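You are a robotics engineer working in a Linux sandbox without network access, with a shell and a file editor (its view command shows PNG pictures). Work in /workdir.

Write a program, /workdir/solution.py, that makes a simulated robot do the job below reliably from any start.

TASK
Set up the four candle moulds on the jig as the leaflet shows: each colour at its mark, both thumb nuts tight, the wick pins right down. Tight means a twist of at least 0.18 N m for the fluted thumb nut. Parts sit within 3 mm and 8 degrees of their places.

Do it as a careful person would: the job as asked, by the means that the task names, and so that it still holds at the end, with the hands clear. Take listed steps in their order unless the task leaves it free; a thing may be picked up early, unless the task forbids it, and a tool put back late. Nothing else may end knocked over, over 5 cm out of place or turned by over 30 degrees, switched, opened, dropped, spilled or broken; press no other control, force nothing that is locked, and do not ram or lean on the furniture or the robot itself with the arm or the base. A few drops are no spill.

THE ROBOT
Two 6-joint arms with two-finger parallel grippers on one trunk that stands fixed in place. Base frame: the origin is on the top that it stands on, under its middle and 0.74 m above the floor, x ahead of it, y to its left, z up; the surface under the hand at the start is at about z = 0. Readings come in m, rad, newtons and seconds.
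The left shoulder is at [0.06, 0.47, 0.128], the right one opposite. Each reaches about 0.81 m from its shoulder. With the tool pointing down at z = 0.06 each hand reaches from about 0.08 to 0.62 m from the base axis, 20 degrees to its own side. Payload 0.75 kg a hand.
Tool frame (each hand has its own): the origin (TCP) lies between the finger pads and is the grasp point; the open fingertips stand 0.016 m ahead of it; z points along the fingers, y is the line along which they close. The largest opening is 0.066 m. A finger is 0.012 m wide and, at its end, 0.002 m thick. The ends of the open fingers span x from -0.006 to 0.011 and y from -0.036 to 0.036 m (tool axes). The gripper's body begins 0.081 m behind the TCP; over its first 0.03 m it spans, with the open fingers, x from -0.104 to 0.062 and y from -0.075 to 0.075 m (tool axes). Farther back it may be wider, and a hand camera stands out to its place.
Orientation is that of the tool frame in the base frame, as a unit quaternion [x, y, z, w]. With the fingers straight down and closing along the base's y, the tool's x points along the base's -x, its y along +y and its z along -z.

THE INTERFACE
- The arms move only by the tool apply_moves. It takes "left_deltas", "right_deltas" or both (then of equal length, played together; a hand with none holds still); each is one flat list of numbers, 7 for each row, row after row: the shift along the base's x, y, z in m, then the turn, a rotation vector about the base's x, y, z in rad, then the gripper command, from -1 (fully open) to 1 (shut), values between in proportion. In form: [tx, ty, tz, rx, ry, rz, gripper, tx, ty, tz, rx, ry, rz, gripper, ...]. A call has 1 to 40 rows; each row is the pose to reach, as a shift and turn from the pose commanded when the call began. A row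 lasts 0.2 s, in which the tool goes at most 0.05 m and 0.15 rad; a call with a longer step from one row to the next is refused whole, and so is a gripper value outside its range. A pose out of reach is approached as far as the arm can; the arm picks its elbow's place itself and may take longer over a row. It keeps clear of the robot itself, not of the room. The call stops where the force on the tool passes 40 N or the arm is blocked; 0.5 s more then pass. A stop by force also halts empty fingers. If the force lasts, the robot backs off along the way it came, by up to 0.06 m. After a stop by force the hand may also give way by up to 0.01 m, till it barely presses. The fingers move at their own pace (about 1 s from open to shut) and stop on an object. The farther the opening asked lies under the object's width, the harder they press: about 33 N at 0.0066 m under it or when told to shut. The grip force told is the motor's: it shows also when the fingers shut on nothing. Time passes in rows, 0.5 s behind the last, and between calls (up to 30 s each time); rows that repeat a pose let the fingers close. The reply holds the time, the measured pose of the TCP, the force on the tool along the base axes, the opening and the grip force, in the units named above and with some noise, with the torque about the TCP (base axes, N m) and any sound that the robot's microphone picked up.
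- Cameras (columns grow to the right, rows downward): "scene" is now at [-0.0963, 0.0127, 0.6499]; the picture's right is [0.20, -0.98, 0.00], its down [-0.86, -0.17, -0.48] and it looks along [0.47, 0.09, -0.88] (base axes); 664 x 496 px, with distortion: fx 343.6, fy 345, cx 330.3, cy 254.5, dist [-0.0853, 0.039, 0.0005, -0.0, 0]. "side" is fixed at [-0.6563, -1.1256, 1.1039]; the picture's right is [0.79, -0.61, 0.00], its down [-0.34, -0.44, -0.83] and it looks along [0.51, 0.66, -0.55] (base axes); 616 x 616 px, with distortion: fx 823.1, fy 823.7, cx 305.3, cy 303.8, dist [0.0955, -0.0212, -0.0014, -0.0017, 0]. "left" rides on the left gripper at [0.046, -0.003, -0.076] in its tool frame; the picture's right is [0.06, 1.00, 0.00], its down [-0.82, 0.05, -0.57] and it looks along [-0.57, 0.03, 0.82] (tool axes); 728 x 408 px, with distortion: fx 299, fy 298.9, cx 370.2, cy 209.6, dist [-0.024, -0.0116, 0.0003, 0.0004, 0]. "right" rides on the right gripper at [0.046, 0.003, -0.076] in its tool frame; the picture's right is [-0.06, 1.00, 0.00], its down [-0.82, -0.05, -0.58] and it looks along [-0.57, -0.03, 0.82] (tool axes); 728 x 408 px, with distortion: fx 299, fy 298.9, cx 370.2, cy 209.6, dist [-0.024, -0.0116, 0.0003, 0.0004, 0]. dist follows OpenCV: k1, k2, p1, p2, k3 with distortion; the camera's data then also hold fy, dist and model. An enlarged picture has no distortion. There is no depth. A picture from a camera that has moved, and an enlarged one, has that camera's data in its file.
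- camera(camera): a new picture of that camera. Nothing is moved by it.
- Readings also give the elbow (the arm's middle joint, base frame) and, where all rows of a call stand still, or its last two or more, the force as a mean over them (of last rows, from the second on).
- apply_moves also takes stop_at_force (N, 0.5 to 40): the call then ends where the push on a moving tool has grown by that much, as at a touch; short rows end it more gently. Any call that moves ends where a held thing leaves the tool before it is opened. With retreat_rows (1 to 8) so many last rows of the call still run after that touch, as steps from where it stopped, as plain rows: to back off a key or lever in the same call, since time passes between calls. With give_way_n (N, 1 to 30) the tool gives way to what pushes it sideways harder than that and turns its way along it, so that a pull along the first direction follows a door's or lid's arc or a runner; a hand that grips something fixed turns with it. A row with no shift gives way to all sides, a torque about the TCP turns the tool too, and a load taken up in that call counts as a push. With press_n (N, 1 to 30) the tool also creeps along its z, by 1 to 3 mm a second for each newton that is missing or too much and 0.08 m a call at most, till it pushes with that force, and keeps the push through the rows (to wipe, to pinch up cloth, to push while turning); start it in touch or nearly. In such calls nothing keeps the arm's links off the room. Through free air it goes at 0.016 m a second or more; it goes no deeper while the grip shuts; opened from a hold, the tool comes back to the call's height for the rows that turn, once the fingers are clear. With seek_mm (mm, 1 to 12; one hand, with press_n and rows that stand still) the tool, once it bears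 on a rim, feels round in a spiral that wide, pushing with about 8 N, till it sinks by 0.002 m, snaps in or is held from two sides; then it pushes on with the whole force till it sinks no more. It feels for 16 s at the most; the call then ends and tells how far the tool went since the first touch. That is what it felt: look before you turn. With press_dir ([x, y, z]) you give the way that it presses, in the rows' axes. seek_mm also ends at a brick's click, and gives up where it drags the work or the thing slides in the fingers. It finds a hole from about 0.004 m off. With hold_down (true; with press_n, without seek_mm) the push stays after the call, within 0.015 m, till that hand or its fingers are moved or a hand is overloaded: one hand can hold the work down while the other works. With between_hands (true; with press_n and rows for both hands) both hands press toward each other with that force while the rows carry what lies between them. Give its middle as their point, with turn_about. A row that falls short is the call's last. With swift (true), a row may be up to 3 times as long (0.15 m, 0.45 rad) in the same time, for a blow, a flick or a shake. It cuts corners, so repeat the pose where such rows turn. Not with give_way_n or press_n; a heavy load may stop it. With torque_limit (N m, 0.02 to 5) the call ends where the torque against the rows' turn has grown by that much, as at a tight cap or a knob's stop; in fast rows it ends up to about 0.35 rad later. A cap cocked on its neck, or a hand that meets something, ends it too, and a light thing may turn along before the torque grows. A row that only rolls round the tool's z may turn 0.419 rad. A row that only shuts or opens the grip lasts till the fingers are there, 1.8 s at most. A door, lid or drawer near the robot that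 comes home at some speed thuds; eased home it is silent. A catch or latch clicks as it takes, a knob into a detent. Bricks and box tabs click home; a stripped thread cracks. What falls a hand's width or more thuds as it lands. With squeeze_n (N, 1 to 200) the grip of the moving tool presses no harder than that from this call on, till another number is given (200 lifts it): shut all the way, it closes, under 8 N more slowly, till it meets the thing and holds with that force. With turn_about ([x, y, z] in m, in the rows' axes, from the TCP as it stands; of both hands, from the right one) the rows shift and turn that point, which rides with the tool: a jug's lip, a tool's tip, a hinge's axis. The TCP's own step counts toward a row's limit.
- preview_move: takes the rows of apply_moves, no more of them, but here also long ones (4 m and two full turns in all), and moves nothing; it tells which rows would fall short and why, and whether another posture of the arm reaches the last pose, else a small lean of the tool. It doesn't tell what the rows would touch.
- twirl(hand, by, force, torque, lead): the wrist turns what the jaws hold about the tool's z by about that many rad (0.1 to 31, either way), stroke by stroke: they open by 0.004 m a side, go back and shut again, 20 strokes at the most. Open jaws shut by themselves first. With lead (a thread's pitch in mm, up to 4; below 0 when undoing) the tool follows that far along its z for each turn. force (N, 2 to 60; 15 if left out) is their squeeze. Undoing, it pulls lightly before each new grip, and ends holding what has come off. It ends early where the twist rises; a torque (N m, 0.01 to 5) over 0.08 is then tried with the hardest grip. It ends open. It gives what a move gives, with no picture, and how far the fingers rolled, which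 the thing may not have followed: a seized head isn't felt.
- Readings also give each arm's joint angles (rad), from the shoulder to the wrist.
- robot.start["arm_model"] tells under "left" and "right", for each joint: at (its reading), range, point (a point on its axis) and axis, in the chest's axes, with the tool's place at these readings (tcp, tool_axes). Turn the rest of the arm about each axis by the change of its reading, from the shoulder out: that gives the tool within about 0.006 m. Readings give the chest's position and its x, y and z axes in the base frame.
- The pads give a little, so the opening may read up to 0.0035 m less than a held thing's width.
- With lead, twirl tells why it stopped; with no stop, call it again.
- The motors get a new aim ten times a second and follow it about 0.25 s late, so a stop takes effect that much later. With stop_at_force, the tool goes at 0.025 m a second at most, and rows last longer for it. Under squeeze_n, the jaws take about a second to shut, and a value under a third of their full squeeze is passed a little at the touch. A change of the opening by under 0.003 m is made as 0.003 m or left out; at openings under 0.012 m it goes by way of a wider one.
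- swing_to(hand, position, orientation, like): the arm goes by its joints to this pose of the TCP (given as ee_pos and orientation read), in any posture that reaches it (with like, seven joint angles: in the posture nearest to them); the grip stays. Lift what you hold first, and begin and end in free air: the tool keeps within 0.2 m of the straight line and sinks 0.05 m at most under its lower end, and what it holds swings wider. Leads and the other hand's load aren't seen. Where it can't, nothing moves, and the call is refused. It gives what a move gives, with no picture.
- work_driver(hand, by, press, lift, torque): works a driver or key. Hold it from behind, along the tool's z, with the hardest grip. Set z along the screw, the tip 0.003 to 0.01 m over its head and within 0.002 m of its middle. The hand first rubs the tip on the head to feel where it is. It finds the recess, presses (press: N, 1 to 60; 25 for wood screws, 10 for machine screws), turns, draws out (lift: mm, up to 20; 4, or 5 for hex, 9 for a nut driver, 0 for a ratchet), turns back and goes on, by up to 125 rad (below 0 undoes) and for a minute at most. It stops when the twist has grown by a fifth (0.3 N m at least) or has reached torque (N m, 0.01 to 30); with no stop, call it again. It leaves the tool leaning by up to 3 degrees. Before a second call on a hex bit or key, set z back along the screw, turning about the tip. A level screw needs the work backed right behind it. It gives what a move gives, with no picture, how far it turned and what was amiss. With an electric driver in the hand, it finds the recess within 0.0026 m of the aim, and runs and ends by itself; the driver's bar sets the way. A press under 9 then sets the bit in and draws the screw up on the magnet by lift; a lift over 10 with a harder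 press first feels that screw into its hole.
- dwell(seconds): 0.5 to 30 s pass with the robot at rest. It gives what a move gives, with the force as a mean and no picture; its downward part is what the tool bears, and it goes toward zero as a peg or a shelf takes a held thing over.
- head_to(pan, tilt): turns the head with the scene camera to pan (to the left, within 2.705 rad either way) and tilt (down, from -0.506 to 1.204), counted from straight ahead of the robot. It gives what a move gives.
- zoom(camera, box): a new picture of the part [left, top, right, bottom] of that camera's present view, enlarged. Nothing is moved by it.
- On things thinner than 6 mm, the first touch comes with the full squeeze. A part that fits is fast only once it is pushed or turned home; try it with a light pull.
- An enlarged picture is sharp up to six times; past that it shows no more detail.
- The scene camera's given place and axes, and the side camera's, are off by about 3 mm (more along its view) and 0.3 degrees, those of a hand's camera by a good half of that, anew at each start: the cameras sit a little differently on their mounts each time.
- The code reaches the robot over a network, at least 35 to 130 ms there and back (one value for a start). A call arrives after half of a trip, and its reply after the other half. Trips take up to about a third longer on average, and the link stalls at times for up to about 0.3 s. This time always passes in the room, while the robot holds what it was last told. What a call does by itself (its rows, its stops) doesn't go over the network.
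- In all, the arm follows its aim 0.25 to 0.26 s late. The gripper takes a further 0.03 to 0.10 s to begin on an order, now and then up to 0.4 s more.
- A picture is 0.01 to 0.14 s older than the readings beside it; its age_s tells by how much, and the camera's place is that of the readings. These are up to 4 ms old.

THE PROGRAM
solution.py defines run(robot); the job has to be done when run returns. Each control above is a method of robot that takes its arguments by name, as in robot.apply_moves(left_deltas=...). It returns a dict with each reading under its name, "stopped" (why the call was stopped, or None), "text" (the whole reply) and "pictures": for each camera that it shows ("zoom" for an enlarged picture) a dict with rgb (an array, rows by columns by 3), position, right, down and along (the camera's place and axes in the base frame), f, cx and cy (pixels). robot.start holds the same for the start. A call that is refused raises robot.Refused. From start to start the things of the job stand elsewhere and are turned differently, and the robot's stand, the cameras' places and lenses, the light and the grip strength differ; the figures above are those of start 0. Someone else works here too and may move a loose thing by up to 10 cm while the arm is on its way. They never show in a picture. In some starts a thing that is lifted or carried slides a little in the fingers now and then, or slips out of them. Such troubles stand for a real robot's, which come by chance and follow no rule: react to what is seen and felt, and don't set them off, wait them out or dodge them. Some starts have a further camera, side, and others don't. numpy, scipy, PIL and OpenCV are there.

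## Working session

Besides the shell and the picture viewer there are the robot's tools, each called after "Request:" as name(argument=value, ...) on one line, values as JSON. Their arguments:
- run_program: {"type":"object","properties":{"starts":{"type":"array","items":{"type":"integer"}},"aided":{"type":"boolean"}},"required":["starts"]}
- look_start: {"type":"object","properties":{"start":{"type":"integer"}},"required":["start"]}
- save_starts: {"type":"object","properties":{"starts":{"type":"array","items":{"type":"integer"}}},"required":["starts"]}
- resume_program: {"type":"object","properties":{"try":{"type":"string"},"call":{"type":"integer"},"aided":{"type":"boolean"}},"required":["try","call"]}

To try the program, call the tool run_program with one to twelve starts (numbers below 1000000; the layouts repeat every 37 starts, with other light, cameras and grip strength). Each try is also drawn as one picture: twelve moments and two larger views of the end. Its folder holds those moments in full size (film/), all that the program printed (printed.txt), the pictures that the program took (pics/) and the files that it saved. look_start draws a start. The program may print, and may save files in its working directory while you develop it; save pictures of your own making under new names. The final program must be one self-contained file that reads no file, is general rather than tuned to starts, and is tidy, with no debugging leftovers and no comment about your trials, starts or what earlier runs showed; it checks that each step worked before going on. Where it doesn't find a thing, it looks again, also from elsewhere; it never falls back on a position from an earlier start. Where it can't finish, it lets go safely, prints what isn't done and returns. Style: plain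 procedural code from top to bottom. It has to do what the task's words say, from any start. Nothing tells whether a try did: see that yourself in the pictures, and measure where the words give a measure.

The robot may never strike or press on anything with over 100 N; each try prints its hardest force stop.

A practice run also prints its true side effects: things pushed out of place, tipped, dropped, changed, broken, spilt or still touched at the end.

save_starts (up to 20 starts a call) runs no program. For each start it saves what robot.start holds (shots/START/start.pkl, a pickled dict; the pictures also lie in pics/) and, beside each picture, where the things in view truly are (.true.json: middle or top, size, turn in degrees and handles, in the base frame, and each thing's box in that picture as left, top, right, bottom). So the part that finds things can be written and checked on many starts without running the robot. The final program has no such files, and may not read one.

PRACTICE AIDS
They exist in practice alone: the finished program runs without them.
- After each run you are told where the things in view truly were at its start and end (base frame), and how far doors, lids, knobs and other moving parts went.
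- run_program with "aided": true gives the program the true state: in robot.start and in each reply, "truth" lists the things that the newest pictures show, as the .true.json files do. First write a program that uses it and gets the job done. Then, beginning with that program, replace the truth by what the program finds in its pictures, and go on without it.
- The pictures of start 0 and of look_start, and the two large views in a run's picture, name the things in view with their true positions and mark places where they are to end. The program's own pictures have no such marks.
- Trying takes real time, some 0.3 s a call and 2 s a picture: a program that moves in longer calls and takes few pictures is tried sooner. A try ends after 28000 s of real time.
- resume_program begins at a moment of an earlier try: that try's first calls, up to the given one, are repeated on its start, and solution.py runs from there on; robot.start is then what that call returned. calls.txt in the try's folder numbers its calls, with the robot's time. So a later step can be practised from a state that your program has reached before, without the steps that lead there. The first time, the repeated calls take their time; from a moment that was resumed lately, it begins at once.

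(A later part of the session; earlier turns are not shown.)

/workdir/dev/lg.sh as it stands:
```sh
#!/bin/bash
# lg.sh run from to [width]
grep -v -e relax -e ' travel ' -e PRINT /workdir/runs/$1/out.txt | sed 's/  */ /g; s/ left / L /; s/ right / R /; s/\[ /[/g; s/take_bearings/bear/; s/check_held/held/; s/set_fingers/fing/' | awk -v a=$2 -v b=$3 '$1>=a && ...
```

Request:
run_program(starts=[0,1,2,3,5,7,8,9,11,15,17,19])

```text
start 0: the program ran to its end; ended at 752 s after 482 calls; force stops 0; side effects: none; picture: runs/018_start0/film.png
truly, at the start (base frame, m): round mould seal middle [0.285, -0.281, 0.004], turned 40.0 degrees; round mould tube middle [0.304, 0.281, 0.035], turned -120.0 degrees; round centring cap middle [0.062, 0.192, 0.012], turned 61.0 degrees; wick pin middle [0.376, -0.201, 0.058], turned -90.0 degrees; square mould seal middle [0.468, -0.245, 0.004], turned -125.0 degrees; square mould tube middle [0.388, 0.373, 0.035], turned -93.0 degrees; square centring cap middle [0.149, -0.009, 0.012], turned -102.0 degrees; wick pin middle [0.376, -0.241, 0.058], turned -90.0 degrees; hexagonal mould seal middle [0.477, 0.457, 0.004], turned -72.0 degrees; hexagonal mould tube middle [0.117, 0.323, 0.035], turned -162.0 degrees; hexagonal centring cap middle [0.15, -0.26, 0.012], turned 178.0 degrees; wick pin middle [0.376, -0.281, 0.058], turned -90.0 degrees; octagonal mould seal middle [0.234, 0.487, 0.004], turned 46.0 degrees; octagonal mould tube middle [0.131, 0.086, 0.035], turned 87.0 degrees; octagonal centring cap middle [0.473, -0.366, 0.012], turned -22.0 degrees; wick pin middle [0.376, -0.321, 0.058], turned -90.0 degrees
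truly, at the end (base frame, m): round mould seal middle [0.285, -0.281, 0.004], turned 40.0 degrees; round mould tube middle [0.304, 0.281, 0.035], turned -120.0 degrees; round centring cap middle [0.062, 0.192, 0.012], turned 61.0 degrees; wick pin middle [0.376, -0.201, 0.058], turned -90.0 degrees; square mould seal middle [0.468, -0.245, 0.004], turned -125.0 degrees; square mould tube middle [0.388, 0.373, 0.035], turned -93.0 degrees; square centring cap middle [0.141, 0.004, 0.012], turned -90.0 degrees; wick pin middle [0.679, -0.455, 0.006], turned -95.0 degrees; hexagonal mould seal middle [0.315, 0.057, 0.01], turned -123.0 degrees; hexagonal mould tube middle [0.117, 0.323, 0.035], turned -162.0 degrees; hexagonal centring cap middle [0.15, -0.26, 0.012], turned 178.0 degrees; wick pin middle [0.376, -0.281, 0.058], turned -90.0 degrees; octagonal mould seal middle [0.234, 0.487, 0.004], turned 46.0 degrees; octagonal mould tube middle [0.131, 0.086, 0.035], turned 87.0 degrees; octagonal centring cap middle [0.469, -0.374, 0.012], turned -49.0 degrees; wick pin middle [0.376, -0.321, 0.058], turned -90.0 degrees
[('pin', 'no plan'), ('yellow seal', 'failed'), ('nut', 'ok'), ('bar', 'failed'), ('teal cap', 'ok')]
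t 752

start 1: the program ran to its end; ended at 733 s after 459 calls; force stops 0; side effects: none; picture: runs/018_start1/film.png
truly, at the start (base frame, m): round mould seal middle [0.517, -0.282, 0.004], turned -128.0 degrees; round mould tube middle [0.389, 0.366, 0.035], turned -16.0 degrees; round centring cap middle [0.498, -0.017, 0.012], turned -85.0 degrees; wick pin middle [0.426, -0.251, 0.058], turned -90.0 degrees; square mould seal middle [0.395, -0.494, 0.004], turned -173.0 degrees; square mould tube middle [0.123, 0.147, 0.035], turned -132.0 degrees; square centring cap middle [0.514, 0.26, 0.012], turned -93.0 degrees; wick pin middle [0.426, -0.291, 0.058], turned -90.0 degrees; hexagonal mould seal middle [0.41, 0.461, 0.004], turned 109.0 degrees; hexagonal mould tube middle [0.118, -0.043, 0.035], turned 11.0 degrees; hexagonal centring cap middle [0.196, -0.21, 0.012], turned -100.0 degrees; wick pin middle [0.426, -0.331, 0.058], turned -90.0 degrees; octagonal mould seal middle [0.427, 0.278, 0.004], turned 119.0 degrees; octagonal mould tube middle [0.409, 0.141, 0.035], turned -54.0 degrees; octagonal centring cap middle [0.493, -0.126, 0.012], turned -4.0 degrees; wick pin middle [0.426, -0.371, 0.058], turned -90.0 degrees
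truly, at the end (base frame, m): round mould seal middle [0.517, -0.282, 0.004], turned -128.0 degrees; round mould tube middle [0.389, 0.366, 0.035], turned -16.0 degrees; round centring cap middle [0.498, -0.017, 0.012], turned -85.0 degrees; wick pin middle [0.426, -0.251, 0.058], turned -90.0 degrees; square mould seal middle [0.395, -0.494, 0.004], turned -173.0 degrees; square mould tube middle [0.123, 0.147, 0.035], turned -132.0 degrees; square centring cap middle [0.514, 0.26, 0.012], turned -93.0 degrees; wick pin middle [0.426, -0.291, 0.058], turned -90.0 degrees; hexagonal mould seal middle [0.176, 0.02, 0.004], turned -20.0 degrees; hexagonal mould tube middle [0.118, -0.043, 0.035], turned 11.0 degrees; hexagonal centring cap middle [0.085, 0.015, 0.012], turned 120.0 degrees; wick pin middle [0.426, -0.331, 0.058], turned -90.0 degrees; octagonal mould seal middle [0.427, 0.278, 0.004], turned 119.0 degrees; octagonal mould tube middle [0.409, 0.141, 0.035], turned -54.0 degrees; octagonal centring cap middle [0.493, -0.126, 0.012], turned -4.0 degrees; wick pin middle [0.426, -0.371, 0.058], turned -90.0 degrees
[('yellow seal', 'ok'), ('bar', 'ok'), ('nut', 'ok'), ('yellow cap', 'failed')]
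t 732

start 2: the program ran to its end; ended at 795 s after 486 calls; force stops 0; side effects: none; picture: runs/018_start2/film.png
truly, at the start (base frame, m): round mould seal middle [0.361, -0.532, 0.004], turned -24.0 degrees; round mould tube middle [0.609, 0.191, 0.035], turned -161.0 degrees; round centring cap middle [0.407, 0.041, 0.012], turned -162.0 degrees; wick pin middle [0.426, -0.351, 0.058], turned -90.0 degrees; square mould seal middle [0.028, -0.26, 0.004], turned -39.0 degrees; square mould tube middle [0.453, 0.335, 0.035], turned -19.0 degrees; square centring cap middle [0.172, 0.065, 0.012], turned -135.0 degrees; wick pin middle [0.426, -0.391, 0.058], turned -90.0 degrees; hexagonal mould seal middle [0.309, 0.171, 0.004], turned 32.0 degrees; hexagonal mould tube middle [0.492, 0.173, 0.035], turned -125.0 degrees; hexagonal centring cap middle [0.133, -0.177, 0.012], turned 40.0 degrees; wick pin middle [0.426, -0.431, 0.058], turned -90.0 degrees; octagonal mould seal middle [0.135, -0.07, 0.004], turned -79.0 degrees; octagonal mould tube middle [0.406, 0.15, 0.035], turned -75.0 degrees; octagonal centring cap middle [0.521, -0.304, 0.012], turned -8.0 degrees; wick pin middle [0.426, -0.471, 0.058], turned -90.0 degrees
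truly, at the end (base frame, m): 
[('pink seal', 'ok'), ('purple tube', 'ok'), ('teal cap', 'ok'), ('pin', 'ok'), ('bar', 'ok')]
t 795

start 3: the program ran to its end; ended at 575 s after 392 calls; force stops 0; side effects: none; picture: runs/018_start3/film.png
truly, at the start (base frame, m): round mould seal middle [0.036, -0.121, 0.004], turned 133.0 degrees; round mould tube middle [0.169, 0.166, 0.035], turned -93.0 degrees; round centring cap middle [0.457, 0.027, 0.012], turned 57.0 degrees; wick pin middle [0.376, -0.301, 0.058], turned -90.0 degrees; square mould seal middle [0.284, -0.299, 0.004], turned -4.0 degrees; square mould tube middle [0.24, 0.213, 0.035], turned 95.0 degrees; square centring cap middle [0.396, 0.162, 0.012], turned -136.0 degrees; wick pin middle [0.376, -0.341, 0.058], turned -90.0 degrees; hexagonal mould seal middle [0.565, 0.335, 0.004], turned 26.0 degrees; hexagonal mould tube middle [0.2, 0.294, 0.035], turned -173.0 degrees; hexagonal centring cap middle [0.426, -0.488, 0.012], turned -97.0 degrees; wick pin middle [0.376, -0.381, 0.058], turned -90.0 degrees; octagonal mould seal middle [0.401, 0.249, 0.004], turned -139.0 degrees; octagonal mould tube middle [0.29, 0.389, 0.035], turned 147.0 degrees; octagonal centring cap middle [0.449, -0.138, 0.012], turned -138.0 degrees; wick pin middle [0.376, -0.421, 0.058], turned -90.0 degrees
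truly, at the end (base frame, m): round mould seal middle [0.036, -0.121, 0.004], turned 133.0 degrees; round mould tube middle [0.169, 0.166, 0.035], turned -93.0 degrees; round centring cap middle [0.457, 0.027, 0.012], turned 57.0 degrees; wick pin middle [0.376, -0.301, 0.058], turned -90.0 degrees; square mould seal middle [0.284, -0.299, 0.004], turned -4.0 degrees; square mould tube middle [0.24, 0.213, 0.035], turned 95.0 degrees; square centring cap middle [0.111, -0.077, 0.012], turned 90.0 degrees; wick pin middle [0.376, -0.341, 0.058], turned -90.0 degrees; hexagonal mould seal middle [0.565, 0.335, 0.004], turned 26.0 degrees; hexagonal mould tube middle [0.2, 0.294, 0.035], turned -173.0 degrees; hexagonal centring cap middle [0.426, -0.488, 0.012], turned -97.0 degrees; wick pin middle [0.376, -0.381, 0.058], turned -90.0 degrees; octagonal mould seal middle [0.349, 0.044, 0.004], turned -179.0 degrees; octagonal mould tube middle [0.29, 0.389, 0.035], turned 147.0 degrees; octagonal centring cap middle [0.42, -0.17, 0.012], turned -131.0 degrees; wick pin middle [0.238, 0.085, 0.07], turned -120.0 degrees
[('nut', 'ok'), ('bar', 'ok'), ('teal cap', 'ok'), ('pin', 'ok'), ('purple seal', 'ok')]
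t 575

start 5: the program ran to its end; ended at 749 s after 435 calls; force stops 0; side effects: none; picture: runs/018_start5/film.png
truly, at the start (base frame, m): round mould seal middle [0.107, -0.272, 0.004], turned -61.0 degrees; round mould tube middle [0.129, 0.117, 0.035], turned -169.0 degrees; round centring cap middle [0.368, 0.105, 0.012], turned 128.0 degrees; wick pin middle [0.426, -0.251, 0.058], turned -90.0 degrees; square mould seal middle [0.222, -0.299, 0.004], turned -43.0 degrees; square mould tube middle [0.47, 0.223, 0.035], turned 163.0 degrees; square centring cap middle [0.368, 0.187, 0.012], turned 140.0 degrees; wick pin middle [0.426, -0.291, 0.058], turned -90.0 degrees; hexagonal mould seal middle [0.167, 0.236, 0.004], turned -152.0 degrees; hexagonal mould tube middle [0.455, 0.142, 0.035], turned -47.0 degrees; hexagonal centring cap middle [0.547, -0.437, 0.012], turned 13.0 degrees; wick pin middle [0.426, -0.331, 0.058], turned -90.0 degrees; octagonal mould seal middle [0.153, -0.005, 0.004], turned -172.0 degrees; octagonal mould tube middle [0.498, 0.392, 0.035], turned 72.0 degrees; octagonal centring cap middle [0.495, -0.245, 0.012], turned -155.0 degrees; wick pin middle [0.426, -0.371, 0.058], turned -90.0 degrees
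truly, at the end (base frame, m): round mould seal middle [0.107, -0.272, 0.004], turned -61.0 degrees; round mould tube middle [0.129, 0.117, 0.035], turned -169.0 degrees; round centring cap middle [0.374, 0.106, 0.012], turned 133.0 degrees; wick pin middle [0.426, -0.251, 0.058], turned -90.0 degrees; square mould seal middle [0.222, -0.299, 0.004], turned -43.0 degrees; square mould tube middle [0.092, 0.028, 0.035], turned -90.0 degrees; square centring cap middle [0.368, 0.187, 0.012], turned 140.0 degrees; wick pin middle [0.228, -0.148, 0.016], turned 92.0 degrees; hexagonal mould seal middle [0.167, 0.236, 0.004], turned -152.0 degrees; hexagonal mould tube middle [0.455, 0.142, 0.035], turned -47.0 degrees; hexagonal centring cap middle [0.547, -0.437, 0.012], turned 13.0 degrees; wick pin middle [0.426, -0.331, 0.058], turned -90.0 degrees; octagonal mould seal middle [0.153, -0.005, 0.004], turned -172.0 degrees; octagonal mould tube middle [0.498, 0.392, 0.035], turned 72.0 degrees; octagonal centring cap middle [0.495, -0.245, 0.012], turned -155.0 degrees; wick pin middle [0.426, -0.371, 0.058], turned -90.0 degrees
[('bar', 'failed'), ('nut', 'no plan'), ('teal tube', 'ok'), ('pin', 'failed')]
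t 748

start 7: the program ran to its end; ended at 743 s after 424 calls; force stops 0; side effects: none; picture: runs/018_start7/film.png
truly, at the start (base frame, m): round mould seal middle [0.383, -0.443, 0.004], turned -10.0 degrees; round mould tube middle [0.55, 0.285, 0.035], turned 62.0 degrees; round centring cap middle [0.467, 0.059, 0.012], turned -176.0 degrees; wick pin middle [0.426, -0.251, 0.058], turned -90.0 degrees; square mould seal middle [0.248, -0.385, 0.004], turned 140.0 degrees; square mould tube middle [0.385, 0.353, 0.035], turned -36.0 degrees; square centring cap middle [0.507, 0.367, 0.012], turned -161.0 degrees; wick pin middle [0.426, -0.291, 0.058], turned -90.0 degrees; hexagonal mould seal middle [0.256, 0.412, 0.004], turned 51.0 degrees; hexagonal mould tube middle [0.398, 0.143, 0.035], turned 36.0 degrees; hexagonal centring cap middle [0.202, 0.018, 0.012], turned 42.0 degrees; wick pin middle [0.426, -0.331, 0.058], turned -90.0 degrees; octagonal mould seal middle [0.255, 0.243, 0.004], turned -7.0 degrees; octagonal mould tube middle [0.505, 0.189, 0.035], turned -143.0 degrees; octagonal centring cap middle [0.502, -0.218, 0.012], turned -97.0 degrees; wick pin middle [0.426, -0.371, 0.058], turned -90.0 degrees
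truly, at the end (base frame, m): round mould seal middle [0.383, -0.443, 0.004], turned -10.0 degrees; round mould tube middle [0.55, 0.285, 0.035], turned 62.0 degrees; round centring cap middle [0.467, 0.059, 0.012], turned -176.0 degrees; wick pin middle [0.426, -0.251, 0.058], turned -90.0 degrees; square mould seal middle [0.248, -0.385, 0.004], turned 140.0 degrees; square mould tube middle [0.385, 0.353, 0.035], turned -36.0 degrees; square centring cap middle [0.113, 0.0, 0.012], turned 3.0 degrees; wick pin middle [0.426, -0.291, 0.058], turned -90.0 degrees; hexagonal mould seal middle [0.256, 0.412, 0.004], turned 51.0 degrees; hexagonal mould tube middle [0.398, 0.143, 0.035], turned 36.0 degrees; hexagonal centring cap middle [0.153, 0.036, 0.012], turned 35.0 degrees; wick pin middle [0.294, 0.122, 0.07], turned -57.0 degrees; octagonal mould seal middle [0.255, 0.243, 0.004], turned -7.0 degrees; octagonal mould tube middle [0.505, 0.189, 0.035], turned -143.0 degrees; octagonal centring cap middle [0.502, -0.218, 0.012], turned -97.0 degrees; wick pin middle [0.426, -0.371, 0.058], turned -90.0 degrees
[('pin', 'failed'), ('bar', 'failed'), ('teal cap', 'ok')]
t 743

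start 8: the program ran to its end; ended at 348 s after 225 calls; force stops 1, the hardest at 40 N; side effects: none; picture: runs/018_start8/film.png
truly, at the start (base frame, m): round mould seal middle [0.477, -0.463, 0.004], turned -60.0 degrees; round mould tube middle [0.464, -0.011, 0.035], turned 61.0 degrees; round centring cap middle [0.31, 0.47, 0.012], turned -45.0 degrees; wick pin middle [0.376, -0.301, 0.058], turned -90.0 degrees; square mould seal middle [0.466, -0.313, 0.004], turned 148.0 degrees; square mould tube middle [0.283, 0.279, 0.035], turned -28.0 degrees; square centring cap middle [0.411, 0.088, 0.012], turned -29.0 degrees; wick pin middle [0.376, -0.341, 0.058], turned -90.0 degrees; hexagonal mould seal middle [0.217, 0.375, 0.004], turned -170.0 degrees; hexagonal mould tube middle [0.413, 0.255, 0.035], turned -39.0 degrees; hexagonal centring cap middle [0.048, -0.272, 0.012], turned 177.0 degrees; wick pin middle [0.376, -0.381, 0.058], turned -90.0 degrees; octagonal mould seal middle [0.189, 0.15, 0.004], turned 124.0 degrees; octagonal mould tube middle [0.457, 0.166, 0.035], turned 171.0 degrees; octagonal centring cap middle [0.112, -0.062, 0.012], turned -130.0 degrees; wick pin middle [0.376, -0.421, 0.058], turned -90.0 degrees
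truly, at the end (base frame, m): round mould seal middle [0.477, -0.463, 0.004], turned -60.0 degrees; round mould tube middle [0.464, -0.011, 0.035], turned 61.0 degrees; round centring cap middle [0.31, 0.47, 0.012], turned -45.0 degrees; wick pin middle [0.376, -0.301, 0.058], turned -90.0 degrees; square mould seal middle [0.466, -0.313, 0.004], turned 148.0 degrees; square mould tube middle [0.085, -0.09, 0.035], turned -90.0 degrees; square centring cap middle [0.411, 0.088, 0.012], turned -29.0 degrees; wick pin middle [0.376, -0.341, 0.058], turned -90.0 degrees; hexagonal mould seal middle [0.217, 0.375, 0.004], turned -170.0 degrees; hexagonal mould tube middle [0.413, 0.255, 0.035], turned -39.0 degrees; hexagonal centring cap middle [0.048, -0.272, 0.012], turned 177.0 degrees; wick pin middle [0.376, -0.381, 0.058], turned -90.0 degrees; octagonal mould seal middle [0.189, 0.15, 0.004], turned 124.0 degrees; octagonal mould tube middle [0.457, 0.166, 0.035], turned 171.0 degrees; octagonal centring cap middle [0.115, 0.001, 0.012], turned 0.0 degrees; wick pin middle [0.298, 0.057, 0.015], turned -38.0 degrees
225 Trouble('the left arm was stopped: stopped in row 6 (left hand): the force on the tool passed its limit at 40 
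t 348

start 9: the program ran to its end; ended at 824 s after 484 calls; force stops 1, the hardest at 44 N; side effects: none; picture: runs/018_start9/film.png
truly, at the start (base frame, m): round mould seal middle [0.5, -0.255, 0.004], turned -141.0 degrees; round mould tube middle [0.394, 0.039, 0.035], turned -101.0 degrees; round centring cap middle [0.144, -0.087, 0.012], turned 28.0 degrees; wick pin middle [0.426, -0.351, 0.058], turned -90.0 degrees; square mould seal middle [0.235, -0.409, 0.004], turned 16.0 degrees; square mould tube middle [0.379, 0.129, 0.035], turned 156.0 degrees; square centring cap middle [0.392, 0.271, 0.012], turned -57.0 degrees; wick pin middle [0.426, -0.391, 0.058], turned -90.0 degrees; hexagonal mould seal middle [0.184, 0.322, 0.004], turned -142.0 degrees; hexagonal mould tube middle [0.388, -0.043, 0.035], turned 114.0 degrees; hexagonal centring cap middle [0.166, -0.179, 0.012], turned -109.0 degrees; wick pin middle [0.426, -0.431, 0.058], turned -90.0 degrees; octagonal mould seal middle [0.144, 0.202, 0.004], turned 57.0 degrees; octagonal mould tube middle [0.13, 0.028, 0.035], turned -114.0 degrees; octagonal centring cap middle [0.184, -0.26, 0.012], turned 141.0 degrees; wick pin middle [0.426, -0.471, 0.058], turned -90.0 degrees
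truly, at the end (base frame, m): round mould seal middle [0.5, -0.255, 0.004], turned -141.0 degrees; round mould tube middle [0.394, 0.039, 0.035], turned -101.0 degrees; round centring cap middle [0.112, -0.021, -0.004], turned 51.0 degrees; wick pin middle [0.426, -0.351, 0.058], turned -90.0 degrees; square mould seal middle [0.177, 0.002, 0.004], turned 90.0 degrees; square mould tube middle [0.379, 0.129, 0.035], turned 156.0 degrees; square centring cap middle [0.392, 0.271, 0.012], turned -57.0 degrees; wick pin middle [0.426, -0.391, 0.058], turned -90.0 degrees; hexagonal mould seal middle [0.184, 0.322, 0.004], turned -142.0 degrees; hexagonal mould tube middle [0.388, -0.038, 0.035], turned 107.0 degrees; hexagonal centring cap middle [0.156, -0.185, 0.012], turned -101.0 degrees; wick pin middle [0.426, -0.431, 0.058], turned -90.0 degrees; octagonal mould seal middle [0.144, 0.202, 0.004], turned 57.0 degrees; octagonal mould tube middle [-0.056, -0.107, 0.022], turned -176.0 degrees; octagonal centring cap middle [0.184, -0.26, 0.012], turned 141.0 degrees; wick pin middle [0.426, -0.471, 0.058], turned -90.0 degrees
[('purple tube', 'failed'), ('nut', 'ok'), ('teal seal', 'ok'), ('bar', 'ok')]
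t 824

start 11: the program ran to its end; ended at 278 s after 151 calls; force stops 0; side effects: none; picture: runs/018_start11/film.png
truly, at the start (base frame, m): round mould seal middle [0.179, -0.228, 0.004], turned 154.0 degrees; round mould tube middle [0.139, 0.089, 0.035], turned -85.0 degrees; round centring cap middle [0.256, 0.358, 0.012], turned -93.0 degrees; wick pin middle [0.426, -0.201, 0.058], turned -90.0 degrees; square mould seal middle [0.535, -0.408, 0.004], turned -146.0 degrees; square mould tube middle [0.122, 0.285, 0.035], turned 96.0 degrees; square centring cap middle [0.454, 0.313, 0.012], turned -103.0 degrees; wick pin middle [0.426, -0.241, 0.058], turned -90.0 degrees; hexagonal mould seal middle [0.445, 0.43, 0.004], turned -84.0 degrees; hexagonal mould tube middle [0.511, 0.162, 0.035], turned -17.0 degrees; hexagonal centring cap middle [0.564, -0.204, 0.012], turned 115.0 degrees; wick pin middle [0.426, -0.281, 0.058], turned -90.0 degrees; octagonal mould seal middle [0.396, 0.24, 0.004], turned 8.0 degrees; octagonal mould tube middle [0.301, 0.285, 0.035], turned -100.0 degrees; octagonal centring cap middle [0.162, -0.047, 0.012], turned -5.0 degrees; wick pin middle [0.426, -0.321, 0.058], turned -90.0 degrees
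truly, at the end (base frame, m): round mould seal middle [0.179, -0.228, 0.004], turned 154.0 degrees; round mould tube middle [0.139, 0.089, 0.035], turned -85.0 degrees; round centring cap middle [0.318, 0.37, -0.006], turned -133.0 degrees; wick pin middle [0.426, -0.201, 0.058], turned -90.0 degrees; square mould seal middle [0.535, -0.408, 0.004], turned -146.0 degrees; square mould tube middle [0.116, 0.285, 0.035], turned 99.0 degrees; square centring cap middle [0.454, 0.313, 0.012], turned -103.0 degrees; wick pin middle [0.426, -0.241, 0.058], turned -90.0 degrees; hexagonal mould seal middle [0.445, 0.43, 0.004], turned -84.0 degrees; hexagonal mould tube middle [0.511, 0.162, 0.035], turned -17.0 degrees; hexagonal centring cap middle [0.564, -0.204, 0.012], turned 115.0 degrees; wick pin middle [0.426, -0.281, 0.058], turned -90.0 degrees; octagonal mould seal middle [0.396, 0.24, 0.004], turned 8.0 degrees; octagonal mould tube middle [0.303, 0.284, 0.035], turned -100.0 degrees; octagonal centring cap middle [0.162, -0.047, 0.012], turned -5.0 degrees; wick pin middle [0.426, -0.321, 0.058], turned -90.0 degrees
151 Refused('row 1 steps farther than a row can; nothing moved')
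t 276

start 15: the program ran to its end; ended at 804 s after 498 calls; force stops 0; side effects: none; picture: runs/018_start15/film.png
truly, at the start (base frame, m): round mould seal middle [0.543, -0.327, 0.004], turned -102.0 degrees; round mould tube middle [0.518, 0.0, 0.035], turned -53.0 degrees; round centring cap middle [0.166, 0.361, 0.012], turned -27.0 degrees; wick pin middle [0.426, -0.251, 0.058], turned -90.0 degrees; square mould seal middle [0.353, -0.435, 0.004], turned -155.0 degrees; square mould tube middle [0.393, 0.11, 0.035], turned 64.0 degrees; square centring cap middle [0.179, -0.107, 0.012], turned 87.0 degrees; wick pin middle [0.426, -0.291, 0.058], turned -90.0 degrees; hexagonal mould seal middle [0.502, 0.311, 0.004], turned 153.0 degrees; hexagonal mould tube middle [0.493, 0.133, 0.035], turned 144.0 degrees; hexagonal centring cap middle [0.189, -0.304, 0.012], turned 88.0 degrees; wick pin middle [0.426, -0.331, 0.058], turned -90.0 degrees; octagonal mould seal middle [0.411, 0.464, 0.004], turned 120.0 degrees; octagonal mould tube middle [0.444, 0.229, 0.035], turned -109.0 degrees; octagonal centring cap middle [0.612, -0.252, 0.012], turned -89.0 degrees; wick pin middle [0.426, -0.371, 0.058], turned -90.0 degrees
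truly, at the end (base frame, m): round mould seal middle [0.544, -0.327, 0.004], turned -102.0 degrees; round mould tube middle [0.519, 0.0, 0.035], turned -53.0 degrees; round centring cap middle [0.166, 0.361, 0.012], turned -27.0 degrees; wick pin middle [-0.006, -0.199, 0.006], turned -136.0 degrees; square mould seal middle [0.353, -0.435, 0.004], turned -155.0 degrees; square mould tube middle [0.393, 0.11, 0.035], turned 64.0 degrees; square centring cap middle [0.179, -0.107, 0.012], turned 87.0 degrees; wick pin middle [0.426, -0.291, 0.058], turned -90.0 degrees; hexagonal mould seal middle [0.502, 0.311, 0.004], turned 153.0 degrees; hexagonal mould tube middle [0.493, 0.133, 0.035], turned 144.0 degrees; hexagonal centring cap middle [0.187, -0.305, 0.012], turned 90.0 degrees; wick pin middle [0.426, -0.331, 0.058], turned -90.0 degrees; octagonal mould seal middle [0.411, 0.464, 0.004], turned 120.0 degrees; octagonal mould tube middle [0.067, 0.096, 0.035], turned -180.0 degrees; octagonal centring cap middle [0.203, 0.004, 0.012], turned 135.0 degrees; wick pin middle [0.426, -0.371, 0.058], turned -90.0 degrees
356 Trouble: the nut has slipped out of the fingers.
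[('bar', 'ok'), ('purple cap', 'ok'), ('purple tube', 'ok'), ('pin', 'failed'), ('nut', 'ok')]
t 804

start 17: the program ran to its end; ended at 772 s after 502 calls; force stops 0; side effects: none; picture: runs/018_start17/film.png
truly, at the start (base frame, m): round mould seal middle [0.363, -0.428, 0.004], turned -149.0 degrees; round mould tube middle [0.509, 0.168, 0.035], turned 157.0 degrees; round centring cap middle [0.127, 0.171, 0.012], turned -91.0 degrees; wick pin middle [0.426, -0.251, 0.058], turned -90.0 degrees; square mould seal middle [0.272, -0.234, 0.004], turned -17.0 degrees; square mould tube middle [0.581, 0.343, 0.035], turned -161.0 degrees; square centring cap middle [0.202, -0.098, 0.012], turned 136.0 degrees; wick pin middle [0.426, -0.291, 0.058], turned -90.0 degrees; hexagonal mould seal middle [0.323, 0.516, 0.004], turned -66.0 degrees; hexagonal mould tube middle [0.455, 0.084, 0.035], turned 135.0 degrees; hexagonal centring cap middle [0.111, -0.32, 0.012], turned 157.0 degrees; wick pin middle [0.426, -0.331, 0.058], turned -90.0 degrees; octagonal mould seal middle [0.258, 0.242, 0.004], turned 167.0 degrees; octagonal mould tube middle [0.417, 0.372, 0.035], turned 91.0 degrees; octagonal centring cap middle [0.571, -0.271, 0.012], turned -152.0 degrees; wick pin middle [0.426, -0.371, 0.058], turned -90.0 degrees
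truly, at the end (base frame, m): round mould seal middle [0.363, -0.428, 0.004], turned -149.0 degrees; round mould tube middle [0.509, 0.168, 0.035], turned 157.0 degrees; round centring cap middle [0.127, 0.171, 0.012], turned -91.0 degrees; wick pin middle [0.426, -0.251, 0.058], turned -90.0 degrees; square mould seal middle [0.272, -0.234, 0.004], turned -17.0 degrees; square mould tube middle [0.581, 0.343, 0.035], turned -161.0 degrees; square centring cap middle [0.202, -0.098, 0.012], turned 136.0 degrees; wick pin middle [0.294, -0.03, 0.069], turned 12.0 degrees; hexagonal mould seal middle [0.323, 0.516, 0.004], turned -66.0 degrees; hexagonal mould tube middle [0.455, 0.084, 0.035], turned 135.0 degrees; hexagonal centring cap middle [0.111, -0.32, 0.012], turned 157.0 degrees; wick pin middle [0.426, -0.331, 0.058], turned -90.0 degrees; octagonal mould seal middle [0.258, 0.242, 0.004], turned 167.0 degrees; octagonal mould tube middle [0.479, 0.315, 0.022], turned -179.0 degrees; octagonal centring cap middle [0.571, -0.271, 0.012], turned -152.0 degrees; wick pin middle [0.426, -0.371, 0.058], turned -90.0 degrees
[('pin', 'ok'), ('bar', 'ok'), ('purple tube', 'failed'), ('nut', 'ok')]
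t 772

start 19: the program ran to its end; ended at 727 s after 484 calls; force stops 0; side effects: none; picture: runs/018_start19/film.png
truly, at the start (base frame, m): round mould seal middle [0.256, -0.387, 0.004], turned 135.0 degrees; round mould tube middle [0.246, 0.244, 0.035], turned -165.0 degrees; round centring cap middle [0.41, 0.306, 0.012], turned 113.0 degrees; wick pin middle [0.426, -0.251, 0.058], turned -90.0 degrees; square mould seal middle [0.173, -0.034, 0.004], turned 124.0 degrees; square mould tube middle [0.381, 0.406, 0.035], turned 10.0 degrees; square centring cap middle [0.572, 0.367, 0.012], turned -93.0 degrees; wick pin middle [0.426, -0.291, 0.058], turned -90.0 degrees; hexagonal mould seal middle [0.481, 0.174, 0.004], turned 130.0 degrees; hexagonal mould tube middle [0.329, 0.309, 0.035], turned 34.0 degrees; hexagonal centring cap middle [0.239, -0.295, 0.012], turned 85.0 degrees; wick pin middle [0.426, -0.331, 0.058], turned -90.0 degrees; octagonal mould seal middle [0.226, 0.397, 0.004], turned -176.0 degrees; octagonal mould tube middle [0.118, 0.04, 0.035], turned 172.0 degrees; octagonal centring cap middle [0.137, -0.202, 0.012], turned -150.0 degrees; wick pin middle [0.426, -0.371, 0.058], turned -90.0 degrees
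truly, at the end (base frame, m): round mould seal middle [0.256, -0.387, 0.004], turned 135.0 degrees; round mould tube middle [0.246, 0.244, 0.035], turned -165.0 degrees; round centring cap middle [0.41, 0.306, 0.012], turned 113.0 degrees; wick pin middle [0.426, -0.251, 0.058], turned -90.0 degrees; square mould seal middle [0.173, -0.034, 0.004], turned 124.0 degrees; square mould tube middle [0.381, 0.406, 0.035], turned 10.0 degrees; square centring cap middle [0.572, 0.367, 0.012], turned -93.0 degrees; wick pin middle [0.29, -0.03, 0.07], turned 110.0 degrees; hexagonal mould seal middle [0.481, 0.174, 0.004], turned 130.0 degrees; hexagonal mould tube middle [0.193, 0.046, 0.035], turned 180.0 degrees; hexagonal centring cap middle [0.239, -0.295, 0.012], turned 85.0 degrees; wick pin middle [0.426, -0.331, 0.058], turned -90.0 degrees; octagonal mould seal middle [0.044, 0.104, 0.004], turned 45.0 degrees; octagonal mould tube middle [0.118, 0.04, 0.035], turned 172.0 degrees; octagonal centring cap middle [0.137, -0.202, 0.012], turned -150.0 degrees; wick pin middle [0.425, -0.368, 0.058], turned -90.0 degrees
[('nut', 'ok'), ('purple seal', 'ok'), ('yellow tube', 'ok'), ('pin', 'ok')]
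t 727
```

```bash
cd /workdir/dev; cat > tr.sh <<'E'
#!/bin/bash
# tr.sh run [from to]: moves, hunts and troubles only
./lg.sh $1 ${2:-0} ${3:-9999} ${4:-140} | grep -E '=====|TROUBLE|RESULT|fit_anyhow|NO PLAN|Trace|Error' | grep -v injected
E
chmod +x tr.sh; for s in 0 1 5 7; do echo "--- $s"; ./tr.sh 018_start$s | sed -E 's/ to \[.*//; s/point \[[^]]*\]//; s/(-?[0-9]+)\.[0-9]*( |\])/\1\2/g3'; done
```

```text
--- 0
 18 14 ===== pin -> yellow pin R 7.82 tilt 16.0 cant 0 head 59 29 at [381 -245 4 ]
 68 90 fit_anyhow pin 0.63  [703.7 -467 7] lean 86 low -0.0
 68 90 NO PLAN [703.75 -467.4 7] lean 86 low 0.0
 68 90 RESULT ('pin', 'no plan')
 68 90 ===== yellow seal -> yellow seal L 0.45 tilt 8.0 cant 0 head 17 20 at [482 455 0 ]
123 197 fit_anyhow yellow seal 0.83  [316.7 66 12] lean 14 low 1.1
130 216 fit_anyhow yellow seal 0.00  [370.9 -300 64] lean 81 low 34.1
148 272 fit_anyhow yellow seal 0.19  [117.7 328 48] lean 57 low 23.8
192 337 TROUBLE Trouble('the yellow seal is not to be found')
203 342 RESULT ('yellow seal', 'failed')
203 342 ===== nut -> L nut left 3.66 tilt 24.0 cant 0 head -61 40 at [346 -100 0 ]
247 392 fit_anyhow nut 0.64  [279.7 -180 10] lean 179 low 2.6
247 392 ===== nut -> table R 36.78 tilt -43.1 cant -0 head 54 40 at [279 -180 18]
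294 466 fit_anyhow nut 0.83  [81. -88 17] lean 90 low 2.2
294 466 ===== nut -> table R 25.31 tilt 10.0 cant 2 head -44 40 at [86 -93 14]
334 537 fit_anyhow nut 0.70  [91.9 -84 9] lean 2 low 1.5
334 537 ===== nut -> table R 0.13 tilt -0.0 cant 0 head 75 40 at [91 -84 0 ]
353 569 RESULT ('nut', 'ok')
353 569 ===== bar -> L bar left 0.18 tilt -0.0 cant 0 head -78 32 at [331 88 0 ]
368 595 TROUBLE Trouble('the L hand does not get down to the bar')
381 604 ===== bar -> L bar left 0.68 tilt 0.0 cant -0 head 100 32 at [333 88 0]
394 626 TROUBLE Trouble('the L hand does not get down to the bar')
408 637 RESULT ('bar', 'failed')
408 637 ===== teal cap -> teal cap L 0.32 tilt -0.0 cant 0 head -102 53 at [152 -11 0 ]
460 699 fit_anyhow teal cap 0.89  [152.3 -15 12] lean 0 low 0.2
460 699 ===== teal cap -> table R 0.10 tilt -0.0 cant 0 head 78 53 at [152 -15 0 ]
480 745 RESULT ('teal cap', 'ok')
--- 1
 17 12 ===== yellow seal -> yellow seal L 0.68 tilt 8.0 cant 0 head 18 20 at [405 456 0 ]
 81 133 fit_anyhow yellow seal 0.80  [286.5 -40 32] lean 20 low 18.5
 81 133 ===== yellow seal -> table R 7.32 tilt -4.3 cant 0 head 121 20 at [287 -41 28]
105 173 RESULT ('yellow seal', 'ok')
105 173 ===== bar -> table R 21.17 tilt 31.4 cant 10 head 86 32 at [439 -22 0 ]
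155 226 fit_anyhow bar 0.63  [409.0 -152 6] lean 0 low 1.0
155 226 ===== bar -> table R 0.21 tilt -0.0 cant 0 head 86 32 at [409 -152 0 ]
173 265 RESULT ('bar', 'ok')
173 265 ===== nut -> L nut R 4.44 tilt 24.0 cant 0 head -52 40 at [470 -192 0 ]
223 324 fit_anyhow nut 0.65  [372.8 -35 16] lean 144 low 1.5
223 324 ===== nut -> table L 44.43 tilt -15.4 cant -24 head 70 40 at [369 -38 21]
270 400 fit_anyhow nut 0.76  [42.0 100 15] lean 89 low 0.9
270 400 ===== nut -> table L 34.88 tilt -28.0 cant 30 head 19 40 at [34 100 14]
292 440 RESULT ('nut', 'ok')
292 440 ===== yellow cap -> yellow cap R 0.11 tilt -0.0 cant 0 head 50 57 at [193 -214 0 ]
340 496 fit_anyhow yellow cap 0.85  [286.9 -40 46] lean 1 low 34.3
340 496 ===== yellow cap -> table R 2.40 tilt 0.2 cant 1 head 118 57 at [286 -40 34]
384 582 fit_anyhow yellow cap 0.89  [81.8 9 13] lean 0 low 1.3
384 582 ===== yellow cap -> table L 5.61 tilt -0.0 cant 0 head -30 57 at [81 9 0 ]
398 637 TROUBLE Trouble('the L hand does not get down to the yellow cap')
432 674 fit_anyhow yellow cap 0.90  [82.0 9 12] lean 0 low 0.9
432 674 ===== yellow cap -> table R 5.74 tilt -0.0 cant 0 head -30 57 at [82 9 0 ]
445 723 TROUBLE Trouble('the R hand does not get down to the yellow cap')
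459 732 RESULT ('yellow cap', 'failed')
--- 5
 18 13 ===== bar -> R bar right 2.62 tilt 16.0 cant 0 head 89 32 at [452 -29 0 ]
 79 123 fit_anyhow bar 0.33  [289.3 -84 27] lean 83 low 11.7
 88 159 fit_anyhow bar 0.23  [285.0 -105 24] lean 26 low 13.6
106 214 fit_anyhow bar 0.00  [314.9 -121 139] lean 66 low 83.6
116 255 fit_anyhow bar 0.09  [317.7 134 39] lean 63 low 27.5
127 297 fit_anyhow bar 0.18  [313.5 92 54] lean 64 low 42.7
135 328 fit_anyhow bar 0.12  [331.2 58 141] lean 83 low 102.9
153 382 fit_anyhow bar 0.15  [294.2 84 97] lean 90 low 38.8
181 428 TROUBLE Trouble('the bar is not to be found')
192 431 RESULT ('bar', 'failed')
192 431 ===== nut -> R nut right 0.07 tilt -0.0 cant 0 head 48 40 at [289 -221 0 ]
234 472 fit_anyhow nut 0.66  [218.0 -106 10] lean 178 low 2.1
234 472 NO PLAN [218.08 -106.9 8] lean 178 low 0.0
234 472 RESULT ('nut', 'no plan')
234 472 ===== teal tube -> teal tube L 0.30 tilt -0.0 cant 0 head -107 50 at [463 223 0 ]
282 535 fit_anyhow teal tube 0.87  [341.7 122 35 ] lean 90 low 14.3
282 535 ===== teal tube -> table L 12.58 tilt 42.5 cant -3 head -95 50 at [346 157 35 ]
304 583 RESULT ('teal tube', 'ok')
304 583 ===== pin -> purple pin R 0.12 tilt -0.0 cant 0 head 59 29 at [419 -291 4 ]
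348 627 fit_anyhow pin 0.72  [179.5 -193 9] lean 87 low 2.5
348 627 ===== pin -> purple pin R 11.42 tilt 39.1 cant 0 head 157 29 at [129 -172 7]
373 678 TROUBLE Trouble('the R arm was stopped: stopped in row 1 (right hand): the held thing L the tool; the commanded pose is now the meas
409 706 fit_anyhow pin 0.72  [220.1 -146 17] lean 98 low 1.0
409 706 ===== pin -> purple pin R 21.27 tilt 42.1 cant 0 head -24 29 at [269 -168 24]
421 738 TROUBLE Trouble('the R hand does not get down to the pin')
435 748 RESULT ('pin', 'failed')
--- 7
 18 13 ===== pin -> yellow pin R 9.54 tilt 8.0 cant 0 head 59 29 at [426 -329 4 ]
 73 101 fit_anyhow pin 0.85  [282.6 -37 70] lean 9 low 16.2
 73 101 ===== pin -> pink pin L 2.07 tilt 10.5 cant 8 head -108 29 at [291 -34 16 ]
111 178 TROUBLE Trouble('the pink pin does not sit in its place')
144 211 fit_anyhow pin 0.83  [287.3 137 70] lean 7 low 16.3
144 211 ===== pin -> pink pin L 0.29 tilt -0.5 cant 0 head -74 29 at [289 131 16]
171 260 TROUBLE Trouble('the pink pin does not sit in its place')
183 268 RESULT ('pin', 'failed')
183 268 ===== bar -> R bar right 0.70 tilt 8.0 cant 0 head 83 32 at [398 -31 0 ]
231 327 fit_anyhow bar 0.03  [316.7 -51 49] lean 82 low 19.4
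243 374 fit_anyhow bar 0.32  [331.1 -93 25] lean 0 low 19.9
265 445 fit_anyhow bar 0.14  [313.3 -9 51] lean 48 low 24.6
276 486 fit_anyhow bar 0.08  [311.3 -32 74] lean 86 low 57.2
337 598 fit_anyhow bar 0.00  [282.1 174 11] lean 50 low -2.0
337 598 TROUBLE Trouble('the bar is not to be found')
350 622 RESULT ('bar', 'failed')
350 622 ===== teal cap -> teal cap L 0.20 tilt -0.0 cant 0 head 19 53 at [510 368 0 ]
396 679 fit_anyhow teal cap 0.88  [265.0 0 29] lean 0 low 17.3
396 679 ===== teal cap -> table R 17.90 tilt 16.0 cant 0 head 139 48 at [265 0 16 ]
422 736 RESULT ('teal cap', 'ok')
```

```bash
cd /workdir; ls; wc -l src/*; ls dev; cat src/a_base.py src/b_model.py
```

```text
dev
mont.py
pics
runs
shots
solution.py
src
start0
    93 src/a_base.py
    84 src/b_model.py
    75 src/c_parts.py
   193 src/d_fit.py
   257 src/e_arm.py
   107 src/f_hand.py
   236 src/g_find.py
   219 src/h_survey.py
   249 src/i_plan.py
   468 src/j_steps.py
   164 src/k_hunt.py
    69 src/l_main.py
  2214 total
a1.py
a2.py
all.pkl
build.py
c1.py
c2.py
cam.py
dbg.py
e1.py
e10.py
e2.py
e3.py
e4.py
e5.py
e6.py
e7.py
e8.py
e9.py
f1.py
fake.py
g1.pkl
g1.py
g2.py
g3.py
g4.py
geo.py
geo2.py
h1.pkl
h1.py
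h2.py
j1.py
j2.py
j3.py
j4.py
j5.py
jig.pkl
kin.py
ld.py
lg.sh
mkstate.py
mos.py
n1.py
n2.py
n3.py
n4.py
off.py
p1.py
p2.py
q1.py
q2.py
q3.py
q4.py
q5.py
q6.py
q7.py
q8.py
q9.py
rec.py
s1.py
s2.py
st.py
sub.py
t1.py
tr.py
tr.sh
v1.py
vol.npz
xlib.py
xmove.py
"""Sets up the four candle moulds on the jig in the leaflet's order: seals, tubes, caps, bars, nuts, wick pins.

Every part is found in the head camera, measured again in the hand camera before it is gripped, and steered
onto its place by fitting wire models of the jig and of the held part to the hand camera's pictures.
Lengths are in metres and angles in radians; a pose is a 4 x 4 matrix in the base frame.
"""
import functools
import itertools

import cv2
import numpy as np
from scipy.spatial import ConvexHull, cKDTree
from scipy.spatial.transform import Rotation

MM = 0.001
DEG = np.pi / 180


# ---------------------------------------------------------------- poses

def rot_z(a):
    return np.array([[np.cos(a), -np.sin(a), 0], [np.sin(a), np.cos(a), 0], [0, 0, 1.0]])


def rot_y(a):
    return np.array([[np.cos(a), 0, np.sin(a)], [0, 1.0, 0], [-np.sin(a), 0, np.cos(a)]])


def rot_of(vector):
    return cv2.Rodrigues(np.array(vector, float))[0]


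def vec_of(R):
    return Rotation.from_matrix(R).as_rotvec()


def make_pose(p, R=None):
    T = np.eye(4)
    T[:3, 3] = p
    if R is not None:
        T[:3, :3] = R
    return T


def inverse(T):
    return make_pose(-T[:3, :3].T @ T[:3, 3], T[:3, :3].T)


def carry(T, points):
    return np.asarray(points) @ T[:3, :3].T + T[:3, 3]


def shifted(T, d):
    return make_pose(T[:3, 3] + d, T[:3, :3])


def spun(T, a):
    """The pose turned about its own z."""
    return T @ make_pose([0, 0, 0], rot_z(a))


def nudged(T, x, pivot=None):
    """The pose turned by x[3:] about the pivot (its own origin if none is given) and shifted by x[:3]."""
    pivot = T[:3, 3] if pivot is None else pivot
    R = rot_of(x[3:])
    return make_pose(pivot + R @ (T[:3, 3] - pivot) + x[:3], R @ T[:3, :3])


def gap(A, B):
    """The shift and turn that take pose B to pose A."""
    return np.r_[A[:3, 3] - B[:3, 3], vec_of(A[:3, :3] @ B[:3, :3].T)]


def yaw_of(T):
    return np.arctan2(T[1, 0] - T[0, 1], T[0, 0] + T[1, 1])


def lean_of(T):
    return np.arccos(np.clip(T[2, 2], -1, 1))


def stands(T):
    return lean_of(T) < 8 * DEG


def wrap(a, period=2 * np.pi):
    return (a + period / 2) % period - period / 2


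def length(v):
    return np.linalg.norm(v, axis=-1)


# ---------------------------------------------------------------- wire models (built in mm, kept in m)

def new_model():
    return {"points": np.zeros((0, 3)), "tangents": np.zeros((0, 3)), "barrels": [], "solids": [], "black": False}


def add_line(model, a, b, count=None):
    a, b = np.array(a, float), np.array(b, float)
    count = count or max(2, int(length(b - a) / 2.17))
    s = (np.arange(count)[:, None] + 0.75) / (count + 0.5)
    model["points"] = np.vstack([model["points"], (a + s * (b - a)) * MM])
    model["tangents"] = np.vstack([model["tangents"], np.tile((b - a) / length(b - a), (count, 1))])


def corners(sides, half, z, at=(0, 0)):
    """Corners of a rectangle (half is a pair) or of a regular polygon that has a flat toward x."""
    if np.ndim(half):
        xy = np.array([[1, 1], [-1, 1], [-1, -1], [1, -1]]) * np.array(half, float)
    else:
        a = (np.arange(sides) + 0.5) * 2 * np.pi / sides
        xy = np.c_[np.cos(a), np.sin(a)] * half / np.cos(np.pi / sides)
    return np.c_[xy + at, np.full(len(xy), float(z))]


def add_rim(model, sides, half, z, at=(0, 0)):
    """A level outline; no sides means a circle."""
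    if sides:
        c = corners(sides, half, z, at)
        for a, b in zip(c, np.roll(c, -1, 0)):
            add_line(model, a, b)
        return
    count = 56 if half > 10.2 else 24
    a = np.arange(count) * 2 * np.pi / count
    ring = np.c_[at[0] + half * np.cos(a), at[1] + half * np.sin(a), np.full(count, z)]
    model["points"] = np.vstack([model["points"], ring * MM])
    model["tangents"] = np.vstack([model["tangents"], np.c_[-np.sin(a), np.cos(a), 0 * a]])


def add_flanks(model, sides, half, z0, z1, at=(0, 0)):
    """The upright edges of a prism, or the two outlines of a cylinder."""
    if not sides:
        model["barrels"].append(np.array([at[0], at[1], half, z0, z1]) * MM)
        return
    for a, b in zip(corners(sides, half, z0, at), corners(sides, half, z1, at)):
        add_line(model, a, b)


def walls(sides, half, at, grow):
    """The upright planes of a prism as rows (normal, offset), moved outward by grow."""
    count = sides or 24
    a = np.arange(count) * 2 * np.pi / count
    normals = np.c_[np.cos(a), np.sin(a), 0 * a]
    reach = np.tile(half, 2) if np.ndim(half) else half * (1 if sides or grow > 0 else np.cos(np.pi / count))
    return np.c_[normals, (reach + grow + normals[:, :2] @ at) * MM]


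def add_solid(model, sides, half, z0, z1, at=(0, 0), bore=0, bore_sides=None):
    """A prism that hides what lies behind it."""
    planes = np.vstack([walls(sides, half, at, -0.1), [0, 0, 1, (z1 - 0.1) * MM], [0, 0, -1, -(z0 + 0.1) * MM]])
    hole = walls(sides if bore_sides is None else bore_sides, bore, at, 0.1) if bore else None
    model["solids"].append((planes, hole))


def add_prism(model, sides, half, z0, z1, at=(0, 0), bore=0):
    add_solid(model, sides, half, z0, z1, at, bore)
    add_flanks(model, sides, half, z0, z1, at)
    for z in (z0, z1):
        add_rim(model, sides, half, z, at)
        if bore:
            add_rim(model, sides, bore, z, at)


def add_model(model, other, pose):
    """Joins another model to this one, at a pose that keeps it upright."""
    def moved(planes):
        normals = planes[:, :3] @ pose[:3, :3].T
        return np.c_[normals, planes[:, 3] + normals @ pose[:3, 3]]

    model["points"] = np.vstack([model["points"], carry(pose, other["points"])])
    model["tangents"] = np.vstack([model["tangents"], other["tangents"] @ pose[:3, :3].T])
    model["barrels"] += [np.r_[carry(pose, [x, y, 0])[:2], r, z0, z1] for x, y, r, z0, z1 in other["barrels"]]
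    model["solids"] += [(moved(planes), None if hole is None else moved(hole)) for planes, hole in other["solids"]]
```

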